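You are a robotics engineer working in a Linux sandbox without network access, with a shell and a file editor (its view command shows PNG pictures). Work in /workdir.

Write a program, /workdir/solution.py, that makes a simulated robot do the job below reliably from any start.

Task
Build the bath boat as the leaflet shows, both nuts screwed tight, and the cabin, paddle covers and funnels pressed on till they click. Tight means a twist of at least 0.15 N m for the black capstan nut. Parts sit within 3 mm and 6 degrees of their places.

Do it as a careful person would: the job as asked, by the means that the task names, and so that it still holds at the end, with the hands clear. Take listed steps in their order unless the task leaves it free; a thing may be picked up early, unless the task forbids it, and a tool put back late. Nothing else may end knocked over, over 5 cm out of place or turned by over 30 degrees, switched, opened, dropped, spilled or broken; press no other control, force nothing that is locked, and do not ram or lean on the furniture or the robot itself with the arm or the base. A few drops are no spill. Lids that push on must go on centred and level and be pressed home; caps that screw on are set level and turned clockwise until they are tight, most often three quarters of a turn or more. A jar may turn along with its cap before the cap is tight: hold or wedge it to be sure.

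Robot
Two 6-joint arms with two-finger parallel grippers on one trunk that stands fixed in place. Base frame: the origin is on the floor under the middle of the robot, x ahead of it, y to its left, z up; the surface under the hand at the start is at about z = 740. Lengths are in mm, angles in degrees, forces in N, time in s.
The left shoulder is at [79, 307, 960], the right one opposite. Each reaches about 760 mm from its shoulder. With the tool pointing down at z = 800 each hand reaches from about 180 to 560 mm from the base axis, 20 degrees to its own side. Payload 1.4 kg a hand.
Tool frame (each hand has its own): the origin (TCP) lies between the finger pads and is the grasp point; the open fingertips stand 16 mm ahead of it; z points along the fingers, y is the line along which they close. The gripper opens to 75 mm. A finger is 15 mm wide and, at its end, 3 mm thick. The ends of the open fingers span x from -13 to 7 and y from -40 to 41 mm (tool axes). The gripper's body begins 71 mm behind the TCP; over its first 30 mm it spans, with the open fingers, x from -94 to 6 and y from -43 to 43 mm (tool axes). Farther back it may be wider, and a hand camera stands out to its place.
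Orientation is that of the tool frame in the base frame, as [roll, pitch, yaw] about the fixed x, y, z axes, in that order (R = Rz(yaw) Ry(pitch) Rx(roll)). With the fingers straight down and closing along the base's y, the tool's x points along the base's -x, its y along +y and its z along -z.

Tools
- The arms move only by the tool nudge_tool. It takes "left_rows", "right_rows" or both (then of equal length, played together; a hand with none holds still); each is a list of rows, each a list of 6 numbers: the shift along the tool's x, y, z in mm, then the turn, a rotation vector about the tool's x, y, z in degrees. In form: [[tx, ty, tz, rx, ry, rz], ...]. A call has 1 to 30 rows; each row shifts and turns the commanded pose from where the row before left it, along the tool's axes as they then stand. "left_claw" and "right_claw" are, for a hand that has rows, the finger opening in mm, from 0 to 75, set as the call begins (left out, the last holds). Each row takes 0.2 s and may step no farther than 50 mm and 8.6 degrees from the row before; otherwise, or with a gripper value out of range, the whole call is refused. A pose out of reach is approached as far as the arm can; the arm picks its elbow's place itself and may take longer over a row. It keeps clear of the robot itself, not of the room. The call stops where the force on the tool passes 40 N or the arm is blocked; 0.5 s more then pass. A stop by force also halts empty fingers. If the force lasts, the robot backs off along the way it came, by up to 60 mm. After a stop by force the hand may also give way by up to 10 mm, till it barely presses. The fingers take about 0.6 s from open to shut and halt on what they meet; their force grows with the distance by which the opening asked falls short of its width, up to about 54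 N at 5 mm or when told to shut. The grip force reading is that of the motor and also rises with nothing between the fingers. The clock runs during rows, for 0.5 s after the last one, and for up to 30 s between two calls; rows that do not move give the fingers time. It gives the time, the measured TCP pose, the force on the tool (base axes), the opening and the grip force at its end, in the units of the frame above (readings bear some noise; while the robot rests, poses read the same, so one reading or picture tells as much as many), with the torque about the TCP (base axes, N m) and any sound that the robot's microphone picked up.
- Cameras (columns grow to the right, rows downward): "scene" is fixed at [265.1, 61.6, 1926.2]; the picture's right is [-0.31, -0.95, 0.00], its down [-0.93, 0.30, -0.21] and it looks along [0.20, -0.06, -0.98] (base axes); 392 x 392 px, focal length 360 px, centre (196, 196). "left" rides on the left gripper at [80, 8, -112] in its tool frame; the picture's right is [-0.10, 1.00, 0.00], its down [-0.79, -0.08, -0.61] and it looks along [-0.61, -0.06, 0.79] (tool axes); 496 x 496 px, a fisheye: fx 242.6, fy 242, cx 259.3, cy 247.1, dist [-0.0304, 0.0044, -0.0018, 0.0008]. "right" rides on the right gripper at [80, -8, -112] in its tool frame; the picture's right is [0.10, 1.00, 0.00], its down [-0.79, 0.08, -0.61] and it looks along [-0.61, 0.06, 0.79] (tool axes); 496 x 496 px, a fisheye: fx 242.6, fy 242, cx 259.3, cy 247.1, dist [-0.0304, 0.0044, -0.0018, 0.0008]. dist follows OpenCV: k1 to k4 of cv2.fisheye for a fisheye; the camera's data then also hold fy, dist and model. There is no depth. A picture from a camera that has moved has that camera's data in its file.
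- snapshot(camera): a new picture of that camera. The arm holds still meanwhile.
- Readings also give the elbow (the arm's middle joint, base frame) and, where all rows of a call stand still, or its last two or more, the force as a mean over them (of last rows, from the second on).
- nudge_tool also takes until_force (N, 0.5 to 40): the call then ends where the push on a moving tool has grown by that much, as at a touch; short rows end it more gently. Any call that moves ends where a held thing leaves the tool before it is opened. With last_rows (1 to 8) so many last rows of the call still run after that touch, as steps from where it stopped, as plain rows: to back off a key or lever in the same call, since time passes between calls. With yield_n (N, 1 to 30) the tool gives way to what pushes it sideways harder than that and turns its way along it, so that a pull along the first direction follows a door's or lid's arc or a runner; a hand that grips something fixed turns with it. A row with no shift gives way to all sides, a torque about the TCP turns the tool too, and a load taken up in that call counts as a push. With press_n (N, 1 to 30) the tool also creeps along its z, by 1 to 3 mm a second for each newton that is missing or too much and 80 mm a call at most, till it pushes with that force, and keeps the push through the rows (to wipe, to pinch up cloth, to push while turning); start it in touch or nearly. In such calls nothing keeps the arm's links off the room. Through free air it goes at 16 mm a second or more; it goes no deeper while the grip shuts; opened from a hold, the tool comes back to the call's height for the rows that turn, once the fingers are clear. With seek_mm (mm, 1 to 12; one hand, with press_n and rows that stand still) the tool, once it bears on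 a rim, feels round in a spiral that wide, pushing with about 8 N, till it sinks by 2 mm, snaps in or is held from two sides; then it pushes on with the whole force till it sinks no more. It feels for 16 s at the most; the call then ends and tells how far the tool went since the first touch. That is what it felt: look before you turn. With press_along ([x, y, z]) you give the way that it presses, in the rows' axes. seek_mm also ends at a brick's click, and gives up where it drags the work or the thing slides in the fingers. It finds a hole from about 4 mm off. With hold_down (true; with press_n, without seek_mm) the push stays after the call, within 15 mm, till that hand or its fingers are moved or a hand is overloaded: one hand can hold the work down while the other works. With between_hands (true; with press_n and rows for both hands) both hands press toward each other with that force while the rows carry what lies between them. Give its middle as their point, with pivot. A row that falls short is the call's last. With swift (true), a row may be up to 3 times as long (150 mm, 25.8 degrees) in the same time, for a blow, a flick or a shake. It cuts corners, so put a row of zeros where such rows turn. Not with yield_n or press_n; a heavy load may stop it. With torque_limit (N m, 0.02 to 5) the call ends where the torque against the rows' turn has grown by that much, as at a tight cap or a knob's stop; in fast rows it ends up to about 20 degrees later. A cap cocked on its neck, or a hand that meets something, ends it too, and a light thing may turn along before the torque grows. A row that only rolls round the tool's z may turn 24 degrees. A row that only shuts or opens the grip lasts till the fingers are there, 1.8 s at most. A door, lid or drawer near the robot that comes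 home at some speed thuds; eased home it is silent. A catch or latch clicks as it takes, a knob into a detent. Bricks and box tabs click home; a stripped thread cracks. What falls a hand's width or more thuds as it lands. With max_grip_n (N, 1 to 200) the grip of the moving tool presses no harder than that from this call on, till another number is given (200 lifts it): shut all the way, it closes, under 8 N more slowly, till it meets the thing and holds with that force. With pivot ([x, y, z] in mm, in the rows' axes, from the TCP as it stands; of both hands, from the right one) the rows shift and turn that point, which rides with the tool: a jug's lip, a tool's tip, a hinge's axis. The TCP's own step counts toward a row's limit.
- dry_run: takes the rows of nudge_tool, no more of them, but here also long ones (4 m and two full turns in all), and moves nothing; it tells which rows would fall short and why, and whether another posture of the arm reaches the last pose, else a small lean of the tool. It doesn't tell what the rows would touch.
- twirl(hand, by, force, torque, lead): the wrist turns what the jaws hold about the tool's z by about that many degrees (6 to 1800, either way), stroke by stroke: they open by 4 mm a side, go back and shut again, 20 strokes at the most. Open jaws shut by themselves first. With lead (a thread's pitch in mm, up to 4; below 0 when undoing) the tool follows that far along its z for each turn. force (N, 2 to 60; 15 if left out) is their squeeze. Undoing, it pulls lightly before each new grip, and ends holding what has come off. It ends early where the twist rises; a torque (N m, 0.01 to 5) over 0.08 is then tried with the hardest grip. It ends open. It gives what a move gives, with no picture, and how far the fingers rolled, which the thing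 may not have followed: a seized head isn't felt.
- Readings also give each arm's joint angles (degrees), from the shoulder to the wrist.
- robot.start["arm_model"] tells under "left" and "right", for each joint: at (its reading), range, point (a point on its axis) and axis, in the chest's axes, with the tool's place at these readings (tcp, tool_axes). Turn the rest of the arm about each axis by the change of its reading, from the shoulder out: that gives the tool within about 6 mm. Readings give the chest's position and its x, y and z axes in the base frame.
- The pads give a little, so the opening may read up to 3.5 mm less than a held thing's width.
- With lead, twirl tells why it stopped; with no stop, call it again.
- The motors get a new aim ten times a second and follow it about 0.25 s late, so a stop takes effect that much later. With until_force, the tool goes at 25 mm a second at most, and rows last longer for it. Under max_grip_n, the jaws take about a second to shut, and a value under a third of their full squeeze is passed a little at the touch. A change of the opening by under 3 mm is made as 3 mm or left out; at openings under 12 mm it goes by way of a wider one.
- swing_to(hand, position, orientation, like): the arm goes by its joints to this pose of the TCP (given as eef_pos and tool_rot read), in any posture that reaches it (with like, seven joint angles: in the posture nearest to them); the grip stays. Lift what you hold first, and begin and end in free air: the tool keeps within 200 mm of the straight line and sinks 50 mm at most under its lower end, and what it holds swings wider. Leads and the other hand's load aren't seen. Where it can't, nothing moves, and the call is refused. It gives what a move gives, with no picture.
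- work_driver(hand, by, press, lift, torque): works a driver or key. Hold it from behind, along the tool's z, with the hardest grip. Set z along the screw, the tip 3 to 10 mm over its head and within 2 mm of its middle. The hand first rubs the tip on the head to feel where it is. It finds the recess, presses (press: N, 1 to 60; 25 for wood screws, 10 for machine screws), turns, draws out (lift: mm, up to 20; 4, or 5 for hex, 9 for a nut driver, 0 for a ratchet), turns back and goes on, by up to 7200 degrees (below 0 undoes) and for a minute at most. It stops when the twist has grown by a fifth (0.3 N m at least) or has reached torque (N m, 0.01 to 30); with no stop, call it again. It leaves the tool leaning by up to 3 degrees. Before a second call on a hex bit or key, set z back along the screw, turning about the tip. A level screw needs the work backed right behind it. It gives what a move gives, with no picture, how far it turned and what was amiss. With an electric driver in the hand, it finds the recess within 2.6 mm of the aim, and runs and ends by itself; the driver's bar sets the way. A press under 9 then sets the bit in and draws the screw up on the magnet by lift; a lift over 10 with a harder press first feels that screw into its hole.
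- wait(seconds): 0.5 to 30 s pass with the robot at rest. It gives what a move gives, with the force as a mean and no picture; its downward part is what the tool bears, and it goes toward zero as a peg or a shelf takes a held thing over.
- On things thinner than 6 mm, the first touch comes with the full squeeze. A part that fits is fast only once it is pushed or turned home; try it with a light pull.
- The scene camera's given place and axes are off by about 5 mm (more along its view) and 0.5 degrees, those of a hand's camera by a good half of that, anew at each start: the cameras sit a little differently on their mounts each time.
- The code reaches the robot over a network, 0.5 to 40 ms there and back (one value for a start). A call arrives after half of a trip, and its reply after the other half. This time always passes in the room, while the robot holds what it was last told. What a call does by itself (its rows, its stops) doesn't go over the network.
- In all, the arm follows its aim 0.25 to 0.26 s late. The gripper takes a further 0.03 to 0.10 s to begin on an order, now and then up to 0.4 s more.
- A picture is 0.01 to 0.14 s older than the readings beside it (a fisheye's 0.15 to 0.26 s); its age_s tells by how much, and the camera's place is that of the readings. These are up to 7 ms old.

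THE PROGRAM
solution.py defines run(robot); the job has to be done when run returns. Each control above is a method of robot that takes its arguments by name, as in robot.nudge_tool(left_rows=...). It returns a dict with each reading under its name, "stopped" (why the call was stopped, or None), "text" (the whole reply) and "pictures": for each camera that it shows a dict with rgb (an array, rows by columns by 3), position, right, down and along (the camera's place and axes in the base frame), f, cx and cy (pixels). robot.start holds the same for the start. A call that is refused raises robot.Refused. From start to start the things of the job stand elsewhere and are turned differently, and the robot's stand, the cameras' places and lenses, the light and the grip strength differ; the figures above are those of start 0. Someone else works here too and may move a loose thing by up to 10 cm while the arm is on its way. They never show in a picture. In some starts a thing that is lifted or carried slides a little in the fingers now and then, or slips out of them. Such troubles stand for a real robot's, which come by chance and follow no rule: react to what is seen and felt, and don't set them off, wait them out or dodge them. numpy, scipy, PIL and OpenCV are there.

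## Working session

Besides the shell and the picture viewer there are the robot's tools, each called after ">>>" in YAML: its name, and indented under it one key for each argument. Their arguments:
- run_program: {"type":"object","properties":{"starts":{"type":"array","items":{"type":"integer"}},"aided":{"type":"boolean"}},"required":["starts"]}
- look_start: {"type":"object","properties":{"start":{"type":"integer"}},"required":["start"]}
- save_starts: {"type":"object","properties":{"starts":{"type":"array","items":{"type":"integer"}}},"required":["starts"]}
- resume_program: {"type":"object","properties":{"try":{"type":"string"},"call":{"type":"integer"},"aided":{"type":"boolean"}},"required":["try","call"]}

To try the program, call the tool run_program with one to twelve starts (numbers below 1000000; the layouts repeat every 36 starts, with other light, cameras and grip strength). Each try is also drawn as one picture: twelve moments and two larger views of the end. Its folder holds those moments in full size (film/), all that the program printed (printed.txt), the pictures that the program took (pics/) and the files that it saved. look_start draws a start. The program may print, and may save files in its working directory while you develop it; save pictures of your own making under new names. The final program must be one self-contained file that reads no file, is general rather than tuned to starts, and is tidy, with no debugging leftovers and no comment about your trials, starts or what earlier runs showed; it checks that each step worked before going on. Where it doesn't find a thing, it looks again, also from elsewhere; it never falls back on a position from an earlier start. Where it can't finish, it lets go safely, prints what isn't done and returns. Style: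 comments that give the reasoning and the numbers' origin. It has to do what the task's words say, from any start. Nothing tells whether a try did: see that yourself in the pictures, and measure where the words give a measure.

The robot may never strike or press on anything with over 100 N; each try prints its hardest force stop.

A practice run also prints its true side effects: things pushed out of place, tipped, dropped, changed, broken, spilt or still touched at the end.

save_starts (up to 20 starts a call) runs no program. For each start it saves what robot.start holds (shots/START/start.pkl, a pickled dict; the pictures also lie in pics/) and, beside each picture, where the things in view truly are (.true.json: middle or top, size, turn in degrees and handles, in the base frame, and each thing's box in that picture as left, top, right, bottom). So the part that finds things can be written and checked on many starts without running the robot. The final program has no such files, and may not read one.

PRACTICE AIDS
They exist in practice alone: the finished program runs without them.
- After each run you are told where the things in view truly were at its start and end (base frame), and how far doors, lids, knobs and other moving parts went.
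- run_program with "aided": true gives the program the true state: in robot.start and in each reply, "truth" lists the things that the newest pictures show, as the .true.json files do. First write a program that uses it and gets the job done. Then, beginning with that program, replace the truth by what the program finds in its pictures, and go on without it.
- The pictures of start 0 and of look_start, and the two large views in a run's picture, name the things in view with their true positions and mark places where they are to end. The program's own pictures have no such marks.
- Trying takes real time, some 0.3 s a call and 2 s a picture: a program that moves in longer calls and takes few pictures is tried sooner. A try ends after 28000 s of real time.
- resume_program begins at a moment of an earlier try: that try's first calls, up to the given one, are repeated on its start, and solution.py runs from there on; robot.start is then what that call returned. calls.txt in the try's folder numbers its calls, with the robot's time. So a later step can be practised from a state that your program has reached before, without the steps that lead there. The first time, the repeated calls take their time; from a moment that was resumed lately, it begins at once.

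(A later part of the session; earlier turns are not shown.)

>>> run_program:
  starts: [108,109,110,115,118,85,86,87,88,89,90,91]
  aided: true

```text
start 108: the program ran to its end; ended at 1943 s after 981 calls; force stops 0; side effects: none; picture: runs/037_start108/film.png
truly, at the start (base frame, mm): blue boat hull middle [467.0, -81.0, 770.0], turned 124.0 degrees; steel ballast bar middle [298.0, -369.0, 750.0], turned 36.0 degrees; orange paddle wheels middle [536.0, -469.0, 774.0], turned -103.0 degrees; yellow rudder middle [629.0, -420.0, 745.0], turned -129.0 degrees; brown boat deck middle [650.0, -187.0, 751.0], turned -103.0 degrees; teal cabin roof middle [660.0, 94.0, 748.0], turned 66.0 degrees; cream wheelhouse middle [353.0, -483.0, 754.0], turned -149.0 degrees; white mast middle [541.0, -557.0, 787.0], turned -103.0 degrees; life ring middle [434.0, 200.0, 745.0], turned -47.0 degrees; black capstan nut middle [403.0, 111.0, 749.0], turned 9.0 degrees; black capstan nut middle [570.0, 130.0, 749.0], turned 51.0 degrees; red paddle cover middle [512.0, 219.0, 749.0], turned -133.0 degrees; green paddle cover middle [637.0, 266.0, 749.0], turned -160.0 degrees; white boat cabin middle [397.0, -383.0, 760.0], turned -51.0 degrees; yellow boat funnel middle [654.0, -578.0, 751.0], turned -171.0 degrees; yellow boat funnel middle [504.0, -308.0, 751.0], turned 155.0 degrees
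truly, at the end (base frame, mm): blue boat hull middle [421.0, 11.0, 770.0], turned 86.0 degrees; orange paddle wheels middle [420.0, 18.0, 771.0], turned -94.0 degrees; yellow rudder middle [409.0, -137.0, 769.0], turned 86.0 degrees; brown boat deck middle [421.0, 27.0, 791.0], turned 86.0 degrees; teal cabin roof middle [421.0, 23.0, 828.0], turned 86.0 degrees; cream wheelhouse middle [424.0, 55.0, 839.0], turned -4.0 degrees; white mast middle [428.0, 138.0, 825.0], turned 21.0 degrees; life ring middle [412.0, -99.0, 791.0], turned -4.0 degrees; black capstan nut middle [428.0, 102.0, 795.0], turned 115.0 degrees; black capstan nut middle [416.0, -58.0, 795.0], turned 82.0 degrees; red paddle cover middle [380.0, 20.0, 795.0], turned 86.0 degrees; green paddle cover middle [461.0, 14.0, 795.0], turned 86.0 degrees; white boat cabin middle [421.0, 21.0, 812.0], turned 86.0 degrees; yellow boat funnel middle [421.0, 19.0, 846.0], turned 17.0 degrees; yellow boat funnel middle [419.0, -9.0, 846.0], turned -74.0 degrees; wooden parts holder middle [526.0, -506.0, 758.0], turned -104.0 degrees
0:62 1:99 2:178 3:207 4:265 5:314 6:419 7:546 8:616 9:681 10:740 11:770 12:815 13:884 14:918 15:947 16:979 17:981
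failed []

start 109: the program ran to its end; ended at 1947 s after 983 calls; force stops 0; side effects: none; picture: runs/037_start109/film.png
truly, at the start (base frame, mm): blue boat hull middle [385.0, 164.0, 770.0], turned -86.0 degrees; steel ballast bar middle [221.0, 7.0, 750.0], turned -146.0 degrees; orange paddle wheels middle [476.0, -129.0, 774.0], turned -81.0 degrees; yellow rudder middle [221.0, -74.0, 745.0], turned -158.0 degrees; brown boat deck middle [530.0, 158.0, 751.0], turned -86.0 degrees; teal cabin roof middle [467.0, 406.0, 748.0], turned 114.0 degrees; cream wheelhouse middle [687.0, -92.0, 754.0], turned 116.0 degrees; white mast middle [514.0, -208.0, 787.0], turned -81.0 degrees; life ring middle [251.0, 345.0, 745.0], turned -79.0 degrees; black capstan nut middle [554.0, 525.0, 749.0], turned -124.0 degrees; black capstan nut middle [188.0, 395.0, 749.0], turned 22.0 degrees; red paddle cover middle [361.0, 496.0, 749.0], turned 116.0 degrees; green paddle cover middle [216.0, 157.0, 749.0], turned 54.0 degrees; white boat cabin middle [357.0, -137.0, 766.0], turned -115.0 degrees; yellow boat funnel middle [518.0, -326.0, 751.0], turned 51.0 degrees; yellow boat funnel middle [353.0, -259.0, 751.0], turned 41.0 degrees
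truly, at the end (base frame, mm): blue boat hull middle [393.0, 19.0, 770.0], turned -90.0 degrees; orange paddle wheels middle [392.0, 12.0, 771.0], turned -90.0 degrees; yellow rudder middle [394.0, 169.0, 769.0], turned 88.0 degrees; brown boat deck middle [393.0, 2.0, 791.0], turned -91.0 degrees; teal cabin roof middle [394.0, 7.0, 828.0], turned -90.0 degrees; cream wheelhouse middle [394.0, -25.0, 839.0], turned -180.0 degrees; white mast middle [391.0, -110.0, 825.0], turned 135.0 degrees; life ring middle [394.0, 129.0, 791.0], turned -89.0 degrees; black capstan nut middle [393.0, 88.0, 795.0], turned 63.0 degrees; black capstan nut middle [393.0, -72.0, 795.0], turned 85.0 degrees; red paddle cover middle [434.0, 12.0, 795.0], turned -91.0 degrees; green paddle cover middle [352.0, 13.0, 795.0], turned -90.0 degrees; white boat cabin middle [393.0, 8.0, 812.0], turned -91.0 degrees; yellow boat funnel middle [393.0, 38.0, 846.0], turned -62.0 degrees; yellow boat funnel middle [393.0, 10.0, 846.0], turned -71.0 degrees; wooden parts holder middle [490.0, -171.0, 758.0], turned -85.0 degrees
0:62 1:99 2:151 3:180 4:229 5:255 6:369 7:486 8:528 9:669 10:723 11:750 12:811 13:874 14:919 15:952 16:980 17:983
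failed []

start 110: the program ran to its end; ended at 1891 s after 930 calls; force stops 0; side effects: none; picture: runs/037_start110/film.png
truly, at the start (base frame, mm): blue boat hull middle [298.0, 32.0, 770.0], turned 83.0 degrees; steel ballast bar middle [295.0, -239.0, 750.0], turned 156.0 degrees; orange paddle wheels middle [403.0, -301.0, 774.0], turned -93.0 degrees; yellow rudder middle [465.0, -172.0, 745.0], turned -102.0 degrees; brown boat deck middle [502.0, 30.0, 751.0], turned 85.0 degrees; teal cabin roof middle [226.0, 281.0, 748.0], turned -69.0 degrees; white mast middle [424.0, -386.0, 787.0], turned -93.0 degrees; life ring middle [233.0, 451.0, 745.0], turned 153.0 degrees; black capstan nut middle [410.0, 78.0, 749.0], turned -145.0 degrees; black capstan nut middle [207.0, 375.0, 749.0], turned 167.0 degrees; red paddle cover middle [509.0, 277.0, 749.0], turned 116.0 degrees; green paddle cover middle [400.0, 362.0, 749.0], turned 101.0 degrees; white boat cabin middle [262.0, -391.0, 760.0], turned 108.0 degrees; yellow boat funnel middle [335.0, -496.0, 751.0], turned 49.0 degrees; yellow boat funnel middle [399.0, -131.0, 751.0], turned -143.0 degrees; wooden parts holder middle [401.0, -340.0, 758.0], turned -93.0 degrees
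truly, at the end (base frame, mm): blue boat hull middle [383.0, -9.0, 770.0], turned 91.0 degrees; orange paddle wheels middle [382.0, -2.0, 771.0], turned -89.0 degrees; yellow rudder middle [387.0, -157.0, 769.0], turned 91.0 degrees; brown boat deck middle [382.0, 9.0, 791.0], turned 92.0 degrees; teal cabin roof middle [382.0, 4.0, 828.0], turned 92.0 degrees; cream wheelhouse middle [382.0, 37.0, 839.0], turned 92.0 degrees; white mast middle [379.0, 121.0, 825.0], turned -41.0 degrees; life ring middle [387.0, -118.0, 791.0], turned -25.0 degrees; black capstan nut middle [385.0, -78.0, 795.0], turned 12.0 degrees; black capstan nut middle [381.0, 82.0, 795.0], turned -117.0 degrees; red paddle cover middle [342.0, -2.0, 795.0], turned 91.0 degrees; green paddle cover middle [423.0, 0.0, 795.0], turned 92.0 degrees; white boat cabin middle [382.0, 3.0, 812.0], turned 92.0 degrees; yellow boat funnel middle [382.0, 1.0, 846.0], turned 73.0 degrees; yellow boat funnel middle [383.0, -27.0, 846.0], turned 72.0 degrees; wooden parts holder middle [401.0, -341.0, 758.0], turned -92.0 degrees
0:62 1:116 2:166 3:195 4:242 5:275 6:374 7:483 8:561 9:602 10:644 11:692 12:755 13:825 14:873 15:902 16:928 17:930
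failed []

start 115: the program ran to its end; ended at 2187 s after 1080 calls; force stops 0; side effects: none; picture: runs/037_start115/film.png
truly, at the start (base frame, mm): blue boat hull middle [478.0, 74.0, 770.0], turned -94.0 degrees; steel ballast bar middle [371.0, 19.0, 750.0], turned -149.0 degrees; orange paddle wheels middle [531.0, -217.0, 774.0], turned -89.0 degrees; yellow rudder middle [308.0, 51.0, 745.0], turned -160.0 degrees; brown boat deck middle [599.0, 1.0, 751.0], turned 101.0 degrees; teal cabin roof middle [611.0, 332.0, 748.0], turned -176.0 degrees; cream wheelhouse middle [719.0, -247.0, 754.0], turned -95.0 degrees; white mast middle [558.0, -300.0, 787.0], turned -89.0 degrees; life ring middle [418.0, 585.0, 745.0], turned 66.0 degrees; black capstan nut middle [397.0, 193.0, 749.0], turned 40.0 degrees; black capstan nut middle [330.0, 167.0, 749.0], turned 136.0 degrees; red paddle cover middle [399.0, 468.0, 749.0], turned 136.0 degrees; green paddle cover middle [314.0, 246.0, 749.0], turned 78.0 degrees; white boat cabin middle [349.0, -190.0, 760.0], turned 154.0 degrees; yellow boat funnel middle [394.0, -336.0, 751.0], turned -146.0 degrees; yellow boat funnel middle [401.0, -46.0, 751.0], turned -100.0 degrees
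truly, at the end (base frame, mm): blue boat hull middle [388.0, -7.0, 770.0], turned -79.0 degrees; orange paddle wheels middle [389.0, -14.0, 771.0], turned -79.0 degrees; yellow rudder middle [361.0, 139.0, 769.0], turned 101.0 degrees; brown boat deck middle [391.0, -24.0, 791.0], turned -79.0 degrees; teal cabin roof middle [390.0, -19.0, 828.0], turned -79.0 degrees; cream wheelhouse middle [396.0, -51.0, 839.0], turned 11.0 degrees; white mast middle [412.0, -134.0, 825.0], turned 130.0 degrees; life ring middle [366.0, 101.0, 791.0], turned -174.0 degrees; black capstan nut middle [375.0, 61.0, 795.0], turned -162.0 degrees; black capstan nut middle [405.0, -97.0, 795.0], turned -100.0 degrees; red paddle cover middle [429.0, -6.0, 795.0], turned -78.0 degrees; green paddle cover middle [349.0, -22.0, 795.0], turned -80.0 degrees; white boat cabin middle [390.0, -18.0, 812.0], turned -80.0 degrees; yellow boat funnel middle [389.0, -16.0, 846.0], turned -70.0 degrees; yellow boat funnel middle [384.0, 11.0, 846.0], turned -70.0 degrees; wooden parts holder middle [521.0, -262.0, 758.0], turned -93.0 degrees
0:62 1:114 2:160 3:188 4:228 5:303 6:420 7:538 8:620 9:659 10:718 11:763 12:846 13:925 14:1003 15:1035 16:1077 17:1080
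failed []

start 118: the program ran to its end; ended at 2234 s after 1151 calls; force stops 0; side effects: none; picture: runs/037_start118/film.png
truly, at the start (base frame, mm): blue boat hull middle [358.0, -65.0, 770.0], turned -88.0 degrees; steel ballast bar middle [237.0, -60.0, 750.0], turned -67.0 degrees; orange paddle wheels middle [427.0, -385.0, 774.0], turned -81.0 degrees; yellow rudder middle [185.0, -308.0, 745.0], turned 85.0 degrees; brown boat deck middle [493.0, -23.0, 751.0], turned -96.0 degrees; teal cabin roof middle [298.0, 278.0, 748.0], turned -129.0 degrees; cream wheelhouse middle [249.0, -343.0, 754.0], turned 75.0 degrees; white mast middle [465.0, -464.0, 787.0], turned -81.0 degrees; life ring middle [383.0, 381.0, 745.0], turned 144.0 degrees; black capstan nut middle [348.0, 179.0, 749.0], turned -90.0 degrees; black capstan nut middle [291.0, 376.0, 749.0], turned 117.0 degrees; red paddle cover middle [245.0, 46.0, 749.0], turned -26.0 degrees; green paddle cover middle [417.0, 295.0, 749.0], turned -101.0 degrees; white boat cabin middle [270.0, -461.0, 760.0], turned -81.0 degrees; yellow boat funnel middle [327.0, -286.0, 751.0], turned 123.0 degrees; yellow boat funnel middle [458.0, -303.0, 751.0], turned -105.0 degrees
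truly, at the end (base frame, mm): blue boat hull middle [377.0, 1.0, 770.0], turned -98.0 degrees; steel ballast bar middle [192.0, 0.0, 750.0], turned -92.0 degrees; orange paddle wheels middle [376.0, -6.0, 771.0], turned -99.0 degrees; yellow rudder middle [399.0, 149.0, 769.0], turned 82.0 degrees; brown boat deck middle [375.0, -16.0, 791.0], turned -99.0 degrees; teal cabin roof middle [375.0, -10.0, 828.0], turned -99.0 degrees; cream wheelhouse middle [370.0, -42.0, 839.0], turned 81.0 degrees; white mast middle [358.0, -127.0, 825.0], turned 2.0 degrees; life ring middle [395.0, 110.0, 791.0], turned -133.0 degrees; black capstan nut middle [387.0, 69.0, 795.0], turned 179.0 degrees; black capstan nut middle [364.0, -89.0, 795.0], turned 165.0 degrees; red paddle cover middle [416.0, -12.0, 795.0], turned -99.0 degrees; green paddle cover middle [336.0, 0.0, 795.0], turned -99.0 degrees; white boat cabin middle [376.0, -10.0, 812.0], turned -99.0 degrees; yellow boat funnel middle [380.0, 20.0, 846.0], turned -67.0 degrees; yellow boat funnel middle [376.0, -8.0, 846.0], turned -69.0 degrees
0:62 1:80 2:147 3:173 4:397 5:429 6:548 7:729 8:804 9:846 10:892 11:938 12:999 13:1040 14:1083 15:1118 16:1149 17:1151
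failed ['ballast bar']

start 85: the program ran to its end; ended at 1995 s after 988 calls; force stops 0; side effects: none; picture: runs/037_start85/film.png
truly, at the start (base frame, mm): blue boat hull middle [411.0, 108.0, 770.0], turned -92.0 degrees; steel ballast bar middle [314.0, -76.0, 750.0], turned -107.0 degrees; orange paddle wheels middle [564.0, -241.0, 774.0], turned -83.0 degrees; yellow rudder middle [325.0, 13.0, 745.0], turned -39.0 degrees; brown boat deck middle [533.0, 24.0, 751.0], turned 97.0 degrees; teal cabin roof middle [586.0, 368.0, 748.0], turned -105.0 degrees; cream wheelhouse middle [434.0, -273.0, 754.0], turned -120.0 degrees; white mast middle [598.0, -322.0, 787.0], turned -83.0 degrees; life ring middle [388.0, 368.0, 745.0], turned -173.0 degrees; black capstan nut middle [374.0, 481.0, 749.0], turned -156.0 degrees; black capstan nut middle [483.0, 386.0, 749.0], turned 148.0 degrees; red paddle cover middle [262.0, 231.0, 749.0], turned 174.0 degrees; green paddle cover middle [276.0, 434.0, 749.0], turned -151.0 degrees; white boat cabin middle [400.0, -200.0, 760.0], turned 15.0 degrees; yellow boat funnel middle [287.0, 159.0, 751.0], turned 112.0 degrees; yellow boat funnel middle [710.0, -226.0, 751.0], turned -88.0 degrees
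truly, at the end (base frame, mm): blue boat hull middle [419.0, 4.0, 770.0], turned -77.0 degrees; orange paddle wheels middle [419.0, -2.0, 771.0], turned -77.0 degrees; yellow rudder middle [385.0, 150.0, 769.0], turned 103.0 degrees; brown boat deck middle [422.0, -12.0, 791.0], turned -77.0 degrees; teal cabin roof middle [421.0, -7.0, 828.0], turned -78.0 degrees; cream wheelhouse middle [428.0, -38.0, 839.0], turned 12.0 degrees; white mast middle [447.0, -122.0, 825.0], turned -62.0 degrees; life ring middle [393.0, 112.0, 791.0], turned -19.0 degrees; black capstan nut middle [403.0, 71.0, 795.0], turned -107.0 degrees; black capstan nut middle [438.0, -85.0, 795.0], turned 83.0 degrees; red paddle cover middle [460.0, 6.0, 795.0], turned -77.0 degrees; green paddle cover middle [380.0, -11.0, 795.0], turned -78.0 degrees; white boat cabin middle [421.0, -7.0, 812.0], turned -78.0 degrees; yellow boat funnel middle [420.0, -5.0, 846.0], turned -65.0 degrees; yellow boat funnel middle [414.0, 23.0, 846.0], turned -67.0 degrees; wooden parts holder middle [568.0, -280.0, 758.0], turned -83.0 degrees
0:63 1:97 2:145 3:174 4:231 5:281 6:387 7:515 8:600 9:663 10:736 11:764 12:831 13:895 14:922 15:953 16:985 17:988
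failed []

start 86: the program ran to its end; ended at 1998 s after 1020 calls; force stops 0; side effects: none; picture: runs/037_start86/film.png
truly, at the start (base frame, mm): blue boat hull middle [387.0, -62.0, 770.0], turned -94.0 degrees; steel ballast bar middle [372.0, -324.0, 750.0], turned -150.0 degrees; orange paddle wheels middle [510.0, -315.0, 774.0], turned -86.0 degrees; yellow rudder middle [299.0, -299.0, 745.0], turned 115.0 degrees; brown boat deck middle [501.0, -68.0, 751.0], turned -91.0 degrees; teal cabin roof middle [550.0, 289.0, 748.0], turned 175.0 degrees; cream wheelhouse middle [316.0, -546.0, 754.0], turned -9.0 degrees; white mast middle [541.0, -397.0, 787.0], turned -86.0 degrees; life ring middle [290.0, -27.0, 745.0], turned -155.0 degrees; black capstan nut middle [710.0, 189.0, 749.0], turned 169.0 degrees; black capstan nut middle [350.0, 296.0, 749.0], turned 129.0 degrees; red paddle cover middle [490.0, 186.0, 749.0], turned -71.0 degrees; green paddle cover middle [362.0, 174.0, 749.0], turned -104.0 degrees; white boat cabin middle [471.0, -556.0, 760.0], turned -69.0 degrees; yellow boat funnel middle [271.0, -236.0, 751.0], turned -82.0 degrees; yellow boat funnel middle [386.0, -407.0, 751.0], turned 153.0 degrees
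truly, at the end (base frame, mm): blue boat hull middle [391.0, -23.0, 770.0], turned -91.0 degrees; orange paddle wheels middle [390.0, -30.0, 771.0], turned -91.0 degrees; yellow rudder middle [394.0, 125.0, 769.0], turned 89.0 degrees; brown boat deck middle [391.0, -39.0, 791.0], turned -91.0 degrees; teal cabin roof middle [392.0, -35.0, 828.0], turned -91.0 degrees; cream wheelhouse middle [391.0, -67.0, 839.0], turned 179.0 degrees; white mast middle [390.0, -151.0, 825.0], turned -66.0 degrees; life ring middle [393.0, 87.0, 791.0], turned -134.0 degrees; black capstan nut middle [390.0, -114.0, 795.0], turned 53.0 degrees; black capstan nut middle [392.0, 46.0, 795.0], turned -46.0 degrees; red paddle cover middle [432.0, -29.0, 795.0], turned -90.0 degrees; green paddle cover middle [351.0, -29.0, 795.0], turned -90.0 degrees; white boat cabin middle [392.0, -33.0, 812.0], turned -91.0 degrees; yellow boat funnel middle [392.0, -31.0, 846.0], turned -71.0 degrees; yellow boat funnel middle [392.0, -3.0, 846.0], turned 70.0 degrees; wooden parts holder middle [513.0, -352.0, 758.0], turned -86.0 degrees
0:63 1:82 2:117 3:146 4:314 5:344 6:459 7:589 8:654 9:699 10:743 11:795 12:859 13:919 14:947 15:987 16:1017 17:1020
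failed []

start 87: the program ran to its end; ended at 2403 s after 1250 calls; force stops 0; side effects: none; picture: runs/037_start87/film.png
truly, at the start (base frame, mm): blue boat hull middle [501.0, 54.0, 770.0], turned -98.0 degrees; steel ballast bar middle [365.0, -208.0, 750.0], turned 37.0 degrees; orange paddle wheels middle [504.0, -297.0, 774.0], turned -85.0 degrees; yellow rudder middle [636.0, -355.0, 745.0], turned 38.0 degrees; brown boat deck middle [587.0, -40.0, 751.0], turned -100.0 degrees; teal cabin roof middle [472.0, 462.0, 748.0], turned 113.0 degrees; cream wheelhouse middle [363.0, -472.0, 754.0], turned -121.0 degrees; white mast middle [536.0, -380.0, 787.0], turned -85.0 degrees; life ring middle [402.0, 204.0, 745.0], turned 99.0 degrees; black capstan nut middle [679.0, 218.0, 749.0], turned -113.0 degrees; black capstan nut middle [384.0, 140.0, 749.0], turned 96.0 degrees; red paddle cover middle [432.0, 294.0, 749.0], turned 148.0 degrees; green paddle cover middle [325.0, 70.0, 749.0], turned -168.0 degrees; white boat cabin middle [413.0, 56.0, 760.0], turned -98.0 degrees; yellow boat funnel middle [406.0, -68.0, 751.0], turned -174.0 degrees; yellow boat funnel middle [375.0, -126.0, 751.0], turned 98.0 degrees
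truly, at the end (base frame, mm): blue boat hull middle [378.0, -27.0, 770.0], turned -106.0 degrees; orange paddle wheels middle [375.0, -34.0, 771.0], turned -106.0 degrees; yellow rudder middle [419.0, 116.0, 769.0], turned 74.0 degrees; brown boat deck middle [373.0, -43.0, 791.0], turned -106.0 degrees; teal cabin roof middle [375.0, -38.0, 828.0], turned -105.0 degrees; cream wheelhouse middle [368.0, -69.0, 839.0], turned -16.0 degrees; white mast middle [343.0, -150.0, 825.0], turned 110.0 degrees; life ring middle [409.0, 79.0, 791.0], turned 69.0 degrees; black capstan nut middle [397.0, 39.0, 795.0], turned 159.0 degrees; black capstan nut middle [354.0, -115.0, 795.0], turned 65.0 degrees; red paddle cover middle [415.0, -45.0, 795.0], turned -106.0 degrees; green paddle cover middle [337.0, -22.0, 795.0], turned -106.0 degrees; white boat cabin middle [375.0, -37.0, 812.0], turned -106.0 degrees; yellow boat funnel middle [376.0, -35.0, 846.0], turned -76.0 degrees; yellow boat funnel middle [383.0, -8.0, 846.0], turned -66.0 degrees; wooden parts holder middle [505.0, -337.0, 758.0], turned -87.0 degrees
0:62 1:139 2:217 3:247 4:425 5:474 6:594 7:726 8:789 9:851 10:933 11:974 12:1046 13:1112 14:1143 15:1196 16:1248 17:1250
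failed []

start 88: the program ran to its end; ended at 2053 s after 1017 calls; force stops 0; side effects: boat mast is still touched; picture: runs/037_start88/film.png
truly, at the start (base frame, mm): blue boat hull middle [514.0, 126.0, 770.0], turned 101.0 degrees; steel ballast bar middle [433.0, 82.0, 750.0], turned 165.0 degrees; orange paddle wheels middle [674.0, -136.0, 774.0], turned -80.0 degrees; yellow rudder middle [634.0, -249.0, 749.0], turned -113.0 degrees; brown boat deck middle [627.0, 147.0, 751.0], turned -79.0 degrees; teal cabin roof middle [613.0, 445.0, 748.0], turned 34.0 degrees; cream wheelhouse middle [503.0, -113.0, 754.0], turned -147.0 degrees; life ring middle [377.0, 324.0, 745.0], turned 24.0 degrees; black capstan nut middle [347.0, 104.0, 749.0], turned -35.0 degrees; black capstan nut middle [338.0, -7.0, 749.0], turned 55.0 degrees; red paddle cover middle [383.0, 500.0, 749.0], turned -22.0 degrees; green paddle cover middle [303.0, 448.0, 749.0], turned -172.0 degrees; white boat cabin middle [505.0, -357.0, 760.0], turned 165.0 degrees; yellow boat funnel middle [701.0, -26.0, 751.0], turned 48.0 degrees; yellow boat funnel middle [616.0, -63.0, 751.0], turned -48.0 degrees
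truly, at the end (base frame, mm): blue boat hull middle [399.0, -67.0, 770.0], turned 124.0 degrees; orange paddle wheels middle [394.0, -61.0, 771.0], turned -56.0 degrees; yellow rudder middle [482.0, -190.0, 769.0], turned 124.0 degrees; brown boat deck middle [389.0, -53.0, 791.0], turned 124.0 degrees; teal cabin roof middle [392.0, -58.0, 828.0], turned 124.0 degrees; cream wheelhouse middle [375.0, -32.0, 839.0], turned 125.0 degrees; white mast middle [668.0, -219.0, 886.0], turned -76.0 degrees; life ring middle [461.0, -159.0, 791.0], turned 18.0 degrees; black capstan nut middle [348.0, 9.0, 795.0], turned 33.0 degrees; black capstan nut middle [438.0, -124.0, 795.0], turned 178.0 degrees; red paddle cover middle [361.0, -85.0, 795.0], turned 124.0 degrees; green paddle cover middle [429.0, -39.0, 795.0], turned 123.0 degrees; white boat cabin middle [393.0, -58.0, 812.0], turned 125.0 degrees; yellow boat funnel middle [394.0, -60.0, 846.0], turned 131.0 degrees; yellow boat funnel middle [410.0, -83.0, 846.0], turned -45.0 degrees; wooden parts holder middle [679.0, -173.0, 758.0], turned -80.0 degrees
0:62 1:97 2:159 3:191 4:231 5:283 6:393 7:506 8:603 9:650 10:707 11:756 12:824 13:925 14:952 15:998 Setback('no way to put down the mast')
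failed ['mast']

start 89: the program ran to its end; ended at 1098 s after 579 calls; force stops 0; side effects: boat deck is still touched; picture: runs/037_start89/film.png
truly, at the start (base frame, mm): blue boat hull middle [551.0, -81.0, 770.0], turned -93.0 degrees; steel ballast bar middle [450.0, -403.0, 750.0], turned 23.0 degrees; orange paddle wheels middle [574.0, -383.0, 774.0], turned -100.0 degrees; yellow rudder middle [362.0, -227.0, 745.0], turned 130.0 degrees; brown boat deck middle [655.0, -83.0, 751.0], turned -97.0 degrees; teal cabin roof middle [583.0, 322.0, 748.0], turned 46.0 degrees; cream wheelhouse middle [526.0, -290.0, 754.0], turned -34.0 degrees; white mast middle [585.0, -470.0, 787.0], turned -100.0 degrees; life ring middle [397.0, 190.0, 745.0], turned 5.0 degrees; black capstan nut middle [445.0, 381.0, 749.0], turned -26.0 degrees; black capstan nut middle [510.0, 232.0, 749.0], turned 178.0 degrees; red paddle cover middle [591.0, 189.0, 749.0], turned -109.0 degrees; green paddle cover middle [469.0, 108.0, 749.0], turned -169.0 degrees; white boat cabin middle [424.0, -1.0, 760.0], turned -175.0 degrees; yellow boat funnel middle [395.0, -100.0, 751.0], turned -3.0 degrees; yellow boat funnel middle [364.0, -341.0, 751.0], turned 89.0 degrees
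truly, at the end (base frame, mm): blue boat hull middle [399.0, -14.0, 770.0], turned -86.0 degrees; steel ballast bar middle [402.0, -62.0, 754.0], turned 94.0 degrees; orange paddle wheels middle [381.0, -23.0, 780.0], turned -88.0 degrees; yellow rudder middle [389.0, 133.0, 769.0], turned 94.0 degrees; brown boat deck middle [398.0, -32.0, 907.0], turned -86.0 degrees; teal cabin roof middle [583.0, 322.0, 748.0], turned 46.0 degrees; cream wheelhouse middle [526.0, -290.0, 754.0], turned -34.0 degrees; white mast middle [585.0, -470.0, 787.0], turned -100.0 degrees; life ring middle [397.0, 190.0, 745.0], turned 5.0 degrees; black capstan nut middle [445.0, 381.0, 749.0], turned -26.0 degrees; black capstan nut middle [510.0, 232.0, 749.0], turned 178.0 degrees; red paddle cover middle [591.0, 189.0, 749.0], turned -109.0 degrees; green paddle cover middle [469.0, 108.0, 749.0], turned -169.0 degrees; white boat cabin middle [430.0, -282.0, 760.0], turned 89.0 degrees; yellow boat funnel middle [368.0, -410.0, 751.0], turned -123.0 degrees; yellow boat funnel middle [364.0, -341.0, 751.0], turned 89.0 degrees
0:62 1:115 2:160 3:188 4:222 Setback('no way to put down the deck')
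failed ['deck']

start 90: the program ran to its end; ended at 1832 s after 884 calls; force stops 0; side effects: none; picture: runs/037_start90/film.png
truly, at the start (base frame, mm): blue boat hull middle [396.0, -113.0, 770.0], turned -97.0 degrees; steel ballast bar middle [325.0, -315.0, 750.0], turned -65.0 degrees; orange paddle wheels middle [418.0, -404.0, 774.0], turned -98.0 degrees; yellow rudder middle [354.0, -591.0, 745.0], turned -169.0 degrees; brown boat deck middle [530.0, -86.0, 751.0], turned -102.0 degrees; teal cabin roof middle [644.0, 237.0, 748.0], turned -80.0 degrees; cream wheelhouse middle [226.0, -358.0, 754.0], turned 96.0 degrees; white mast middle [431.0, -491.0, 787.0], turned -98.0 degrees; life ring middle [306.0, 203.0, 745.0], turned -68.0 degrees; black capstan nut middle [389.0, 122.0, 749.0], turned 155.0 degrees; black capstan nut middle [282.0, 56.0, 749.0], turned -81.0 degrees; red paddle cover middle [425.0, 186.0, 749.0], turned 9.0 degrees; green paddle cover middle [272.0, 121.0, 749.0], turned 162.0 degrees; white boat cabin middle [567.0, -459.0, 760.0], turned -144.0 degrees; yellow boat funnel middle [308.0, -109.0, 751.0], turned -172.0 degrees; yellow boat funnel middle [283.0, -170.0, 751.0], turned -1.0 degrees
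truly, at the end (base frame, mm): blue boat hull middle [399.0, -109.0, 770.0], turned -96.0 degrees; orange paddle wheels middle [399.0, -116.0, 771.0], turned -96.0 degrees; yellow rudder middle [416.0, 39.0, 769.0], turned -96.0 degrees; brown boat deck middle [397.0, -126.0, 791.0], turned -96.0 degrees; teal cabin roof middle [397.0, -121.0, 828.0], turned -96.0 degrees; cream wheelhouse middle [394.0, -153.0, 839.0], turned -6.0 degrees; white mast middle [384.0, -237.0, 825.0], turned -71.0 degrees; life ring middle [412.0, -1.0, 791.0], turned -55.0 degrees; black capstan nut middle [389.0, -199.0, 795.0], turned -19.0 degrees; black capstan nut middle [407.0, -40.0, 795.0], turned -33.0 degrees; red paddle cover middle [438.0, -121.0, 795.0], turned -97.0 degrees; green paddle cover middle [357.0, -111.0, 795.0], turned -96.0 degrees; white boat cabin middle [397.0, -120.0, 812.0], turned -96.0 degrees; yellow boat funnel middle [400.0, -90.0, 846.0], turned 65.0 degrees; yellow boat funnel middle [397.0, -118.0, 846.0], turned 19.0 degrees; wooden parts holder middle [413.0, -443.0, 758.0], turned -98.0 degrees
0:62 1:62 2:131 3:157 4:199 5:243 6:347 7:452 8:508 9:572 10:629 11:657 12:740 13:794 14:820 15:854 16:882 17:884
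failed []

start 91: the program ran to its end; ended at 2634 s after 1336 calls; force stops 0; side effects: none; picture: runs/037_start91/film.png
truly, at the start (base frame, mm): blue boat hull middle [553.0, -65.0, 770.0], turned -98.0 degrees; steel ballast bar middle [449.0, -250.0, 750.0], turned -140.0 degrees; orange paddle wheels middle [542.0, -434.0, 774.0], turned -108.0 degrees; yellow rudder middle [766.0, -340.0, 745.0], turned 24.0 degrees; brown boat deck middle [686.0, -103.0, 751.0], turned -103.0 degrees; teal cabin roof middle [575.0, 163.0, 748.0], turned -168.0 degrees; cream wheelhouse middle [367.0, -149.0, 754.0], turned -110.0 degrees; white mast middle [540.0, -522.0, 787.0], turned -108.0 degrees; life ring middle [484.0, 252.0, 745.0], turned 51.0 degrees; black capstan nut middle [448.0, 87.0, 749.0], turned 10.0 degrees; black capstan nut middle [402.0, 223.0, 749.0], turned -40.0 degrees; red paddle cover middle [598.0, 274.0, 749.0], turned -130.0 degrees; green paddle cover middle [393.0, -34.0, 749.0], turned -134.0 degrees; white boat cabin middle [537.0, -288.0, 760.0], turned -178.0 degrees; yellow boat funnel middle [667.0, -305.0, 751.0], turned 178.0 degrees; yellow boat funnel middle [393.0, -328.0, 751.0], turned 126.0 degrees
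truly, at the end (base frame, mm): blue boat hull middle [375.0, 78.0, 770.0], turned -60.0 degrees; orange paddle wheels middle [380.0, 72.0, 771.0], turned -61.0 degrees; yellow rudder middle [302.0, 207.0, 769.0], turned 119.0 degrees; brown boat deck middle [383.0, 62.0, 791.0], turned -61.0 degrees; teal cabin roof middle [572.0, 161.0, 748.0], turned -168.0 degrees; cream wheelhouse middle [367.0, -149.0, 754.0], turned -110.0 degrees; white mast middle [540.0, -522.0, 787.0], turned -108.0 degrees; life ring middle [484.0, 252.0, 745.0], turned 51.0 degrees; black capstan nut middle [420.0, -1.0, 795.0], turned -79.0 degrees; black capstan nut middle [341.0, 138.0, 795.0], turned 176.0 degrees; red paddle cover middle [414.0, 91.0, 795.0], turned -62.0 degrees; green paddle cover middle [343.0, 51.0, 795.0], turned -61.0 degrees; white boat cabin middle [381.0, 68.0, 812.0], turned -60.0 degrees; yellow boat funnel middle [666.0, -305.0, 751.0], turned 93.0 degrees; yellow boat funnel middle [366.0, 94.0, 846.0], turned -44.0 degrees; wooden parts holder middle [530.0, -471.0, 758.0], turned -108.0 degrees
0:62 1:120 2:205 3:234 4:263 5:317 6:426 7:565 8:654 9:712 10:820 11:978 12:1334 TooLong()
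failed ['roof', 'first funnel']
```

```bash
cd /workdir; cp -r src tmp/src_037; dev/sb 037; dev/lg 037_88 16 "hover|sightings" | head -40; dev/lg 037_89 5 "sightings" | head -60
```

```text
108: 
109:  9 arm fell short; 9 green cover not go on; 14 (right hand): held thing left tool;
110: 
115:  14 boat lies in way to wheelhouse; 16 mast is not where it was;
118:  4 bar not go on; 4 bar is not where it was; 2x 4 bar is nowhere to be seen; 12x 4 no hand gets at bar; 7 fingers missed second nut;
85:  4 bar is not where it was;
86:  4 bar not sit right; 7 a finger has come down on top of second nut; 15 life ring is not where it was;
87:  4 bar not go on; 4 something is in way of bar; 5 (left hand): held thing left tool; 7 a finger has come down on top of second nut; 15 (left hand): held thing left tool; 16 a finger has come down on top of mast;
88:  13 fingers missed second funnel; 13 out of reach; 32x 16 no way to put down mast;
89:  5 boat is not where it was; 15x 5 something is in way of deck; 16x 5 no way to put down deck;
90:  2 (right hand): held thing left tool; 5 (right hand): held thing left tool; 9 a finger has come down on top of green cover;
91:  10 (left hand): held thing left tool; 16x 11 fingers missed roof; 12 first funnel not click; 12 first funnel not sit right; 12 boat is not where it was; 12 (left hand): held thing left tool; 12x 12 first funnel not click;
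== 16 mast call 998
 pick mast right at [716 -211] lean 50 w 16 skew 0 cost 6.9 call 998
 #1001 see r mast 0.88/111
 #1003 see r mast 0.90/105
 #1009 see r mast 0.74/132
 held: span 14.8 pinch [5 -0.1 6.2] planned [0 0 8] turned [0.2 10.4 -0.4]
 SETBACK no way to put down the mast
 SETBACK no way to put down the mast
 SETBACK no way to put down the mast
 SETBACK no way to put down the mast
 SETBACK no way to put down the mast
 SETBACK no way to put down the mast
 SETBACK no way to put down the mast
 SETBACK no way to put down the mast
 SETBACK no way to put down the mast
 SETBACK no way to put down the mast
 SETBACK no way to put down the mast
 SETBACK no way to put down the mast
 SETBACK no way to put down the mast
 SETBACK no way to put down the mast
 SETBACK no way to put down the mast
 SETBACK no way to put down the mast
 FAILED mast no way to put down the mast
 SETBACK no way to put down the mast
 SETBACK no way to put down the mast
 SETBACK no way to put down the mast
 SETBACK no way to put down the mast
 SETBACK no way to put down the mast
 SETBACK no way to put down the mast
 SETBACK no way to put down the mast
 SETBACK no way to put down the mast
 SETBACK no way to put down the mast
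 SETBACK no way to put down the mast
 SETBACK no way to put down the mast
 SETBACK no way to put down the mast
 SETBACK no way to put down the mast
 SETBACK no way to put down the mast
 SETBACK no way to put down the mast
 SETBACK no way to put down the mast
Traceback (most recent call last):
== 5 deck call 222
 drag deck [661 -83 750] -97 right touch [-5 5 20] lean 30 way [-138 -24 0] call 222
 #225 see r deck 1.32/724
 #227 see r deck 1.34/806
 find deck call 233
 found at [540 -108 750] up [0 0 1] call 239
 pick deck right at [540 -108] lean 0 w 30.0 skew 0 cost 1.3 call 239
 #241 see r deck 1.25/751
 #244 see r deck 1.26/615
 #248 see r deck 1.21/712
 held: span 30.6 pinch [1 -0.1 12] planned [0 0 11] turned [0.3 0.1 0.4]
 insert deck lean 0 call 248
 vantage 46 [492 499] 0.99 360 202
 #251 see r deck 1.24/634 hull! 0.00/4
 #252 see l hull! 0.16/304 deck 0.86/386
 SETBACK the boat is not where it was
 find hull call 255
 found at [339 -20 770] up [0 0 1] call 262
 drag hull [339 -20 770] -73 left touch [-106 -3 4] lean 7 way [90 8 -0] call 262
 #265 see l hull 1.24/758
 find hull call 270
 found at [388 10 770] up [0 0 1] call 275
 drag hull [388 10 770] -73 left touch [-109 1 4] lean 5 way [39 -31 -0] call 275
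 #277 see l hull 1.12/848
 find hull call 282
 found at [414 -12 770] up [0 0 1] call 288
 drag hull [414 -12 770] -76 left touch [100 19 5] lean 20 way [-40 -14 -0] call 288
 #291 see l hull 1.03/548
 find hull call 297
 found at [364 -2 770] up [0 0 1] call 302
 drag hull [364 -2 770] -79 left touch [-109 1 4] lean 5 way [55 -17 -0] call 302
 #304 see l hull 1.10/780
 find hull call 309
 found at [399 -13 770] up [0 0 1] call 315
 insert deck lean 0 call 315
 vantage 40 [516 510] 0.99 356 202
 #320 see r deck 1.30/613 hull! 0.00/0
 #321 see l hull 1.21/337 deck 1.17/409
 aside [-0 0 0] [1 1 1 -1 1 -1]
 SETBACK something is in the way of the deck
 insert deck lean 0 call 325
 vantage 39 [511 505] 0.99 356 202
 #328 see r deck 1.30/589 hull! 0.00/0
 #329 see l hull 1.21/328 deck 1.11/414
 aside [-0 0 0] [1 1 1 -1 1 -1]
 SETBACK something is in the way of the deck
 insert deck lean 0 call 333
 vantage 40 [511 506] 0.99 355 202
 #336 see r deck 1.31/634 hull! 0.00/4
 #337 see l hull 1.21/328 deck 1.16/413
 aside [-0 0 0] [1 1 1 -1 1 -1]
 SETBACK something is in the way of the deck
 insert deck lean 0 call 341
 vantage 40 [510 506] 0.99 356 202
 #344 see r deck 1.31/605 hull! 0.00/2
 #345 see l hull 1.20/333 deck 1.13/414
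 aside [-0 0 0] [1 1 1 -1 1 -1]
 #347 see r deck 1.31/610 hull! 0.00/0
 #348 see l hull 1.23/327 deck 1.01/407
 hover [0 0] [2 1 22.1] [-0.1 -1.1 -0.3] [-0.1 1.2 8.1]
```

```bash
cd /workdir/dev; export OMP_NUM_THREADS=1; cat cl.py; cat mv.py; ./lg 037_89 4 "see|hover|down" | tail -5; python3 mv.py 037_start89 2>&1 | tail -20
```

```text
# python3 cl.py RUN a b [names]: calls with pose, force, truth
from tools import *
run,a,b=sys.argv[1],int(sys.argv[2]),int(sys.argv[3]);side=None
with open(f'/workdir/runs/{run}/calls.pkl','rb') as f:
    for i in range(b+1):
        n,kw,r=pickle.load(f)
        side=kw.get('hand') or kw.get('camera') or ('left' if 'left_rows' in kw else 'right')
        if i<a: continue
        if n=='snapshot':
            print(i,'snap',' '.join(f"{k} {t['centre']} y{t['yaw']:.0f} t{t['tilt']}" for k in sys.argv[4:] for t in r.get('truth',[]) if k in t['name']))
        else: print(i,n[:5],side[0],len(kw.get(side+'_rows',[])),r[side+'_eef_pos'],r[side+'_tool_rot'],'F',r.get(side+'_mean force',r[side+'_force']),'w',r[side+'_grip_width'],r['stopped'] or '',r.get('heard') or '')
# python3 mv.py RUN [names]: when things truly moved while not held
from tools import *
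run=sys.argv[1];last={}
with open(f'/workdir/runs/{run}/calls.pkl','rb') as f:
    for i in range(9999):
        try: c=pickle.load(f)
        except EOFError: break
        for t in c[2].get('truth') or []:
            if not any(n in t['name'] for n in sys.argv[2:]): continue
            L=last.setdefault(t['name'],[]);p=np.r_[t['centre'],t['tilt']/10]
            k=[l for l in L if np.abs(l[0]-p).max()<3]
            if k: k[0][2]=i
            else: L.append([p,i,i])
for n,L in last.items(): print(n,[(p.astype(int).tolist(),a,b) for p,a,b in L if p[2]<775 or len(L)<8])
 aside [-0 -8 0] [1 1 1 -1 1 -1]
 there [0.5 0.7 0.4] [0.8 0.1 0.1] [0.1 -0.2 -0.7]
 misfit 2 [0.2 0.3 -0.8 0.1 0.3 0.3]
 TRUE ballast bar [-0.7 0.1 0.4] yaw -179.0 tilt 0 hull [396.0, -18.0, 770.0] -84.0
 cpu 3
```

```bash
cd /workdir/dev; export OMP_NUM_THREADS=1; python3 cl.py 037_start89 221 254 hull wheels deck | cut -c1-220; ls ../runs/037_start89/film ../runs/037_start89/pics | head -30
```

```text
221 snap hull [396.0, -18.0, 770.0] y-84 t0 wheels [397.0, -25.0, 771.0] y-84 t15 deck [655.0, -83.0, 751.0] y-97 t0
222 snap hull [396.0, -18.0, 770.0] y-84 t0 wheels [397.0, -25.0, 771.0] y-84 t15 deck [655.0, -83.0, 751.0] y-97 t0
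223 nudge l 22 [295.5, 347.3, 1051.3] [-179.6, 13.4, -167.9] F [0.98, -0.24, 0.99] w 75.0  
224 nudge r 12 [632.2, -85.0, 819.4] [-152.0, -9.0, -59.2] F [0.44, 0.38, -0.12] w 39.7  
225 snap hull [396.0, -18.0, 770.0] y-84 t0 wheels [397.0, -25.0, 771.0] y-84 t15 deck [655.0, -83.0, 751.0] y-97 t0
226 nudge r 6 [647.5, -90.3, 785.8] [-152.7, -9.2, -59.8] F [-3.96, -1.84, 0.82] w 39.7  
227 snap hull [396.0, -18.0, 770.0] y-84 t0 wheels [397.0, -25.0, 771.0] y-84 t15 deck [655.0, -83.0, 751.0] y-97 t0
228 nudge r 2 [651.8, -88.6, 787.1] [-151.7, -9.3, -60.0] F [-1.72, -0.7, 0.34] w 0.0  
229 nudge r 4 [659.0, -85.0, 769.9] [-152.2, -9.7, -59.1] F [-4.07, -1.56, 0.6] w 0.0  
230 nudge r 3 [659.3, -84.7, 769.3] [-152.3, -9.7, -59.1] F [-3.03, -1.6, 0.53] w 0.0  
231 nudge r 6 [657.6, -84.3, 767.2] [-153.0, -9.5, -58.7] F [-1.38, -0.19, 6.29] w 0.0  
232 nudge r 26 [525.6, -107.2, 768.9] [-151.9, -10.3, -59.1] F [1.4, 0.9, -1.5] w 0.0  
233 nudge r 9 [527.6, -109.2, 815.7] [-151.6, -10.2, -59.8] F [-0.66, -0.21, -1.13] w 0.0  
234 nudge r 30 [509.9, -141.9, 889.5] [172.9, -9.7, 122.9] F [-1.3, -0.5, 0.9] w 75.0  
235 nudge r 6 [518.8, -148.5, 903.1] [178.9, -13.7, 103.0] F [-3.03, -0.1, -0.44] w 75.0  
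236 snap hull [395.0, -18.0, 770.0] y-84 t0 wheels [397.0, -25.0, 771.0] y-84 t15 deck [535.0, -107.0, 751.0] y-61 t0
237 nudge r 30 [504.6, -138.5, 892.2] [-176.7, 12.4, -80.4] F [3.4, 0.7, 1.1] w 75.0  
238 nudge r 3 [504.6, -138.5, 892.0] [-176.8, 12.4, -80.4] F [1.8, 0.52, 0.34] w 75.0  
239 snap hull [395.0, -18.0, 770.0] y-84 t0 wheels [397.0, -25.0, 771.0] y-84 t15 deck [535.0, -107.0, 751.0] y-61 t0
240 nudge r 11 [529.4, -103.7, 818.4] [179.1, 2.9, -63.0] F [-2.83, -1.22, 0.03] w 46.0  
241 snap hull [395.0, -18.0, 770.0] y-84 t0 wheels [397.0, -25.0, 771.0] y-84 t15 deck [535.0, -107.0, 751.0] y-61 t0
242 nudge r 6 [534.6, -99.3, 782.5] [178.5, 2.0, -62.4] F [0.28, -0.41, 0.38] w 46.0  
243 nudge r 3 [532.6, -100.3, 782.0] [178.1, 2.1, -62.4] F [2.41, 1.03, -0.45] w 46.0  
244 snap hull [395.0, -18.0, 770.0] y-84 t0 wheels [397.0, -25.0, 771.0] y-84 t15 deck [535.0, -107.0, 751.0] y-61 t0
245 nudge r 4 [530.3, -101.9, 764.4] [177.9, 2.0, -62.0] F [-1.12, -0.89, 0.59] w 46.0  
246 nudge r 2 [529.6, -102.3, 763.3] [177.8, 2.0, -62.0] F [-0.65, -0.33, 0.77] w 30.6  
247 nudge r 10 [528.4, -104.4, 789.3] [177.2, 1.8, -62.0] F [0.41, 0.44, -3.37] w 30.6  
248 snap hull [393.0, -18.0, 772.0] y-83 t3 wheels [391.0, -26.0, 781.0] y-77 t29 deck [533.0, -109.0, 775.0] y-61 t1
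249 nudge r 14 [401.0, -30.9, 835.7] [176.9, 0.5, -84.1] F [3.0, 2.05, -0.43] w 30.6  
250 nudge l 30 [360.7, 163.2, 957.5] [-115.2, -8.7, -143.6] F [0.45, 0.45, 0.66] w 75.0  
251 snap hull [334.0, -19.0, 770.0] y-73 t0 wheels [318.0, -31.0, 781.0] y-68 t31 deck [403.0, -36.0, 821.0] y-83 t1
252 snap hull [334.0, -19.0, 770.0] y-73 t0 wheels [318.0, -31.0, 781.0] y-68 t31 deck [403.0, -36.0, 821.0] y-83 t1
253 nudge l 30 [294.8, 346.7, 1049.0] [-179.5, 13.9, -167.7] F [0.79, -0.2, 0.62] w 75.0  
254 swing r 0 [401.5, -31.6, 835.2] [177.0, 0.4, -84.1] F [0.0, -0.3, -0.6] w 30.6  
../runs/037_start89/film:
00_0s.png
01_39s.png
02_70s.png
03_105s.png
04_189s.png
05_275s.png
06_343s.png
07_485s.png
08_603s.png
09_842s.png
10_989s.png
11_1098s.png

../runs/037_start89/pics:
000_left.json
000_left.png
000_right.json
000_right.png
000_scene.json
000_scene.png
004_left.json
004_left.png
007_left.json
007_left.png
009_left.json
009_left.png
011_left.json
011_left.png
014_left.json
```

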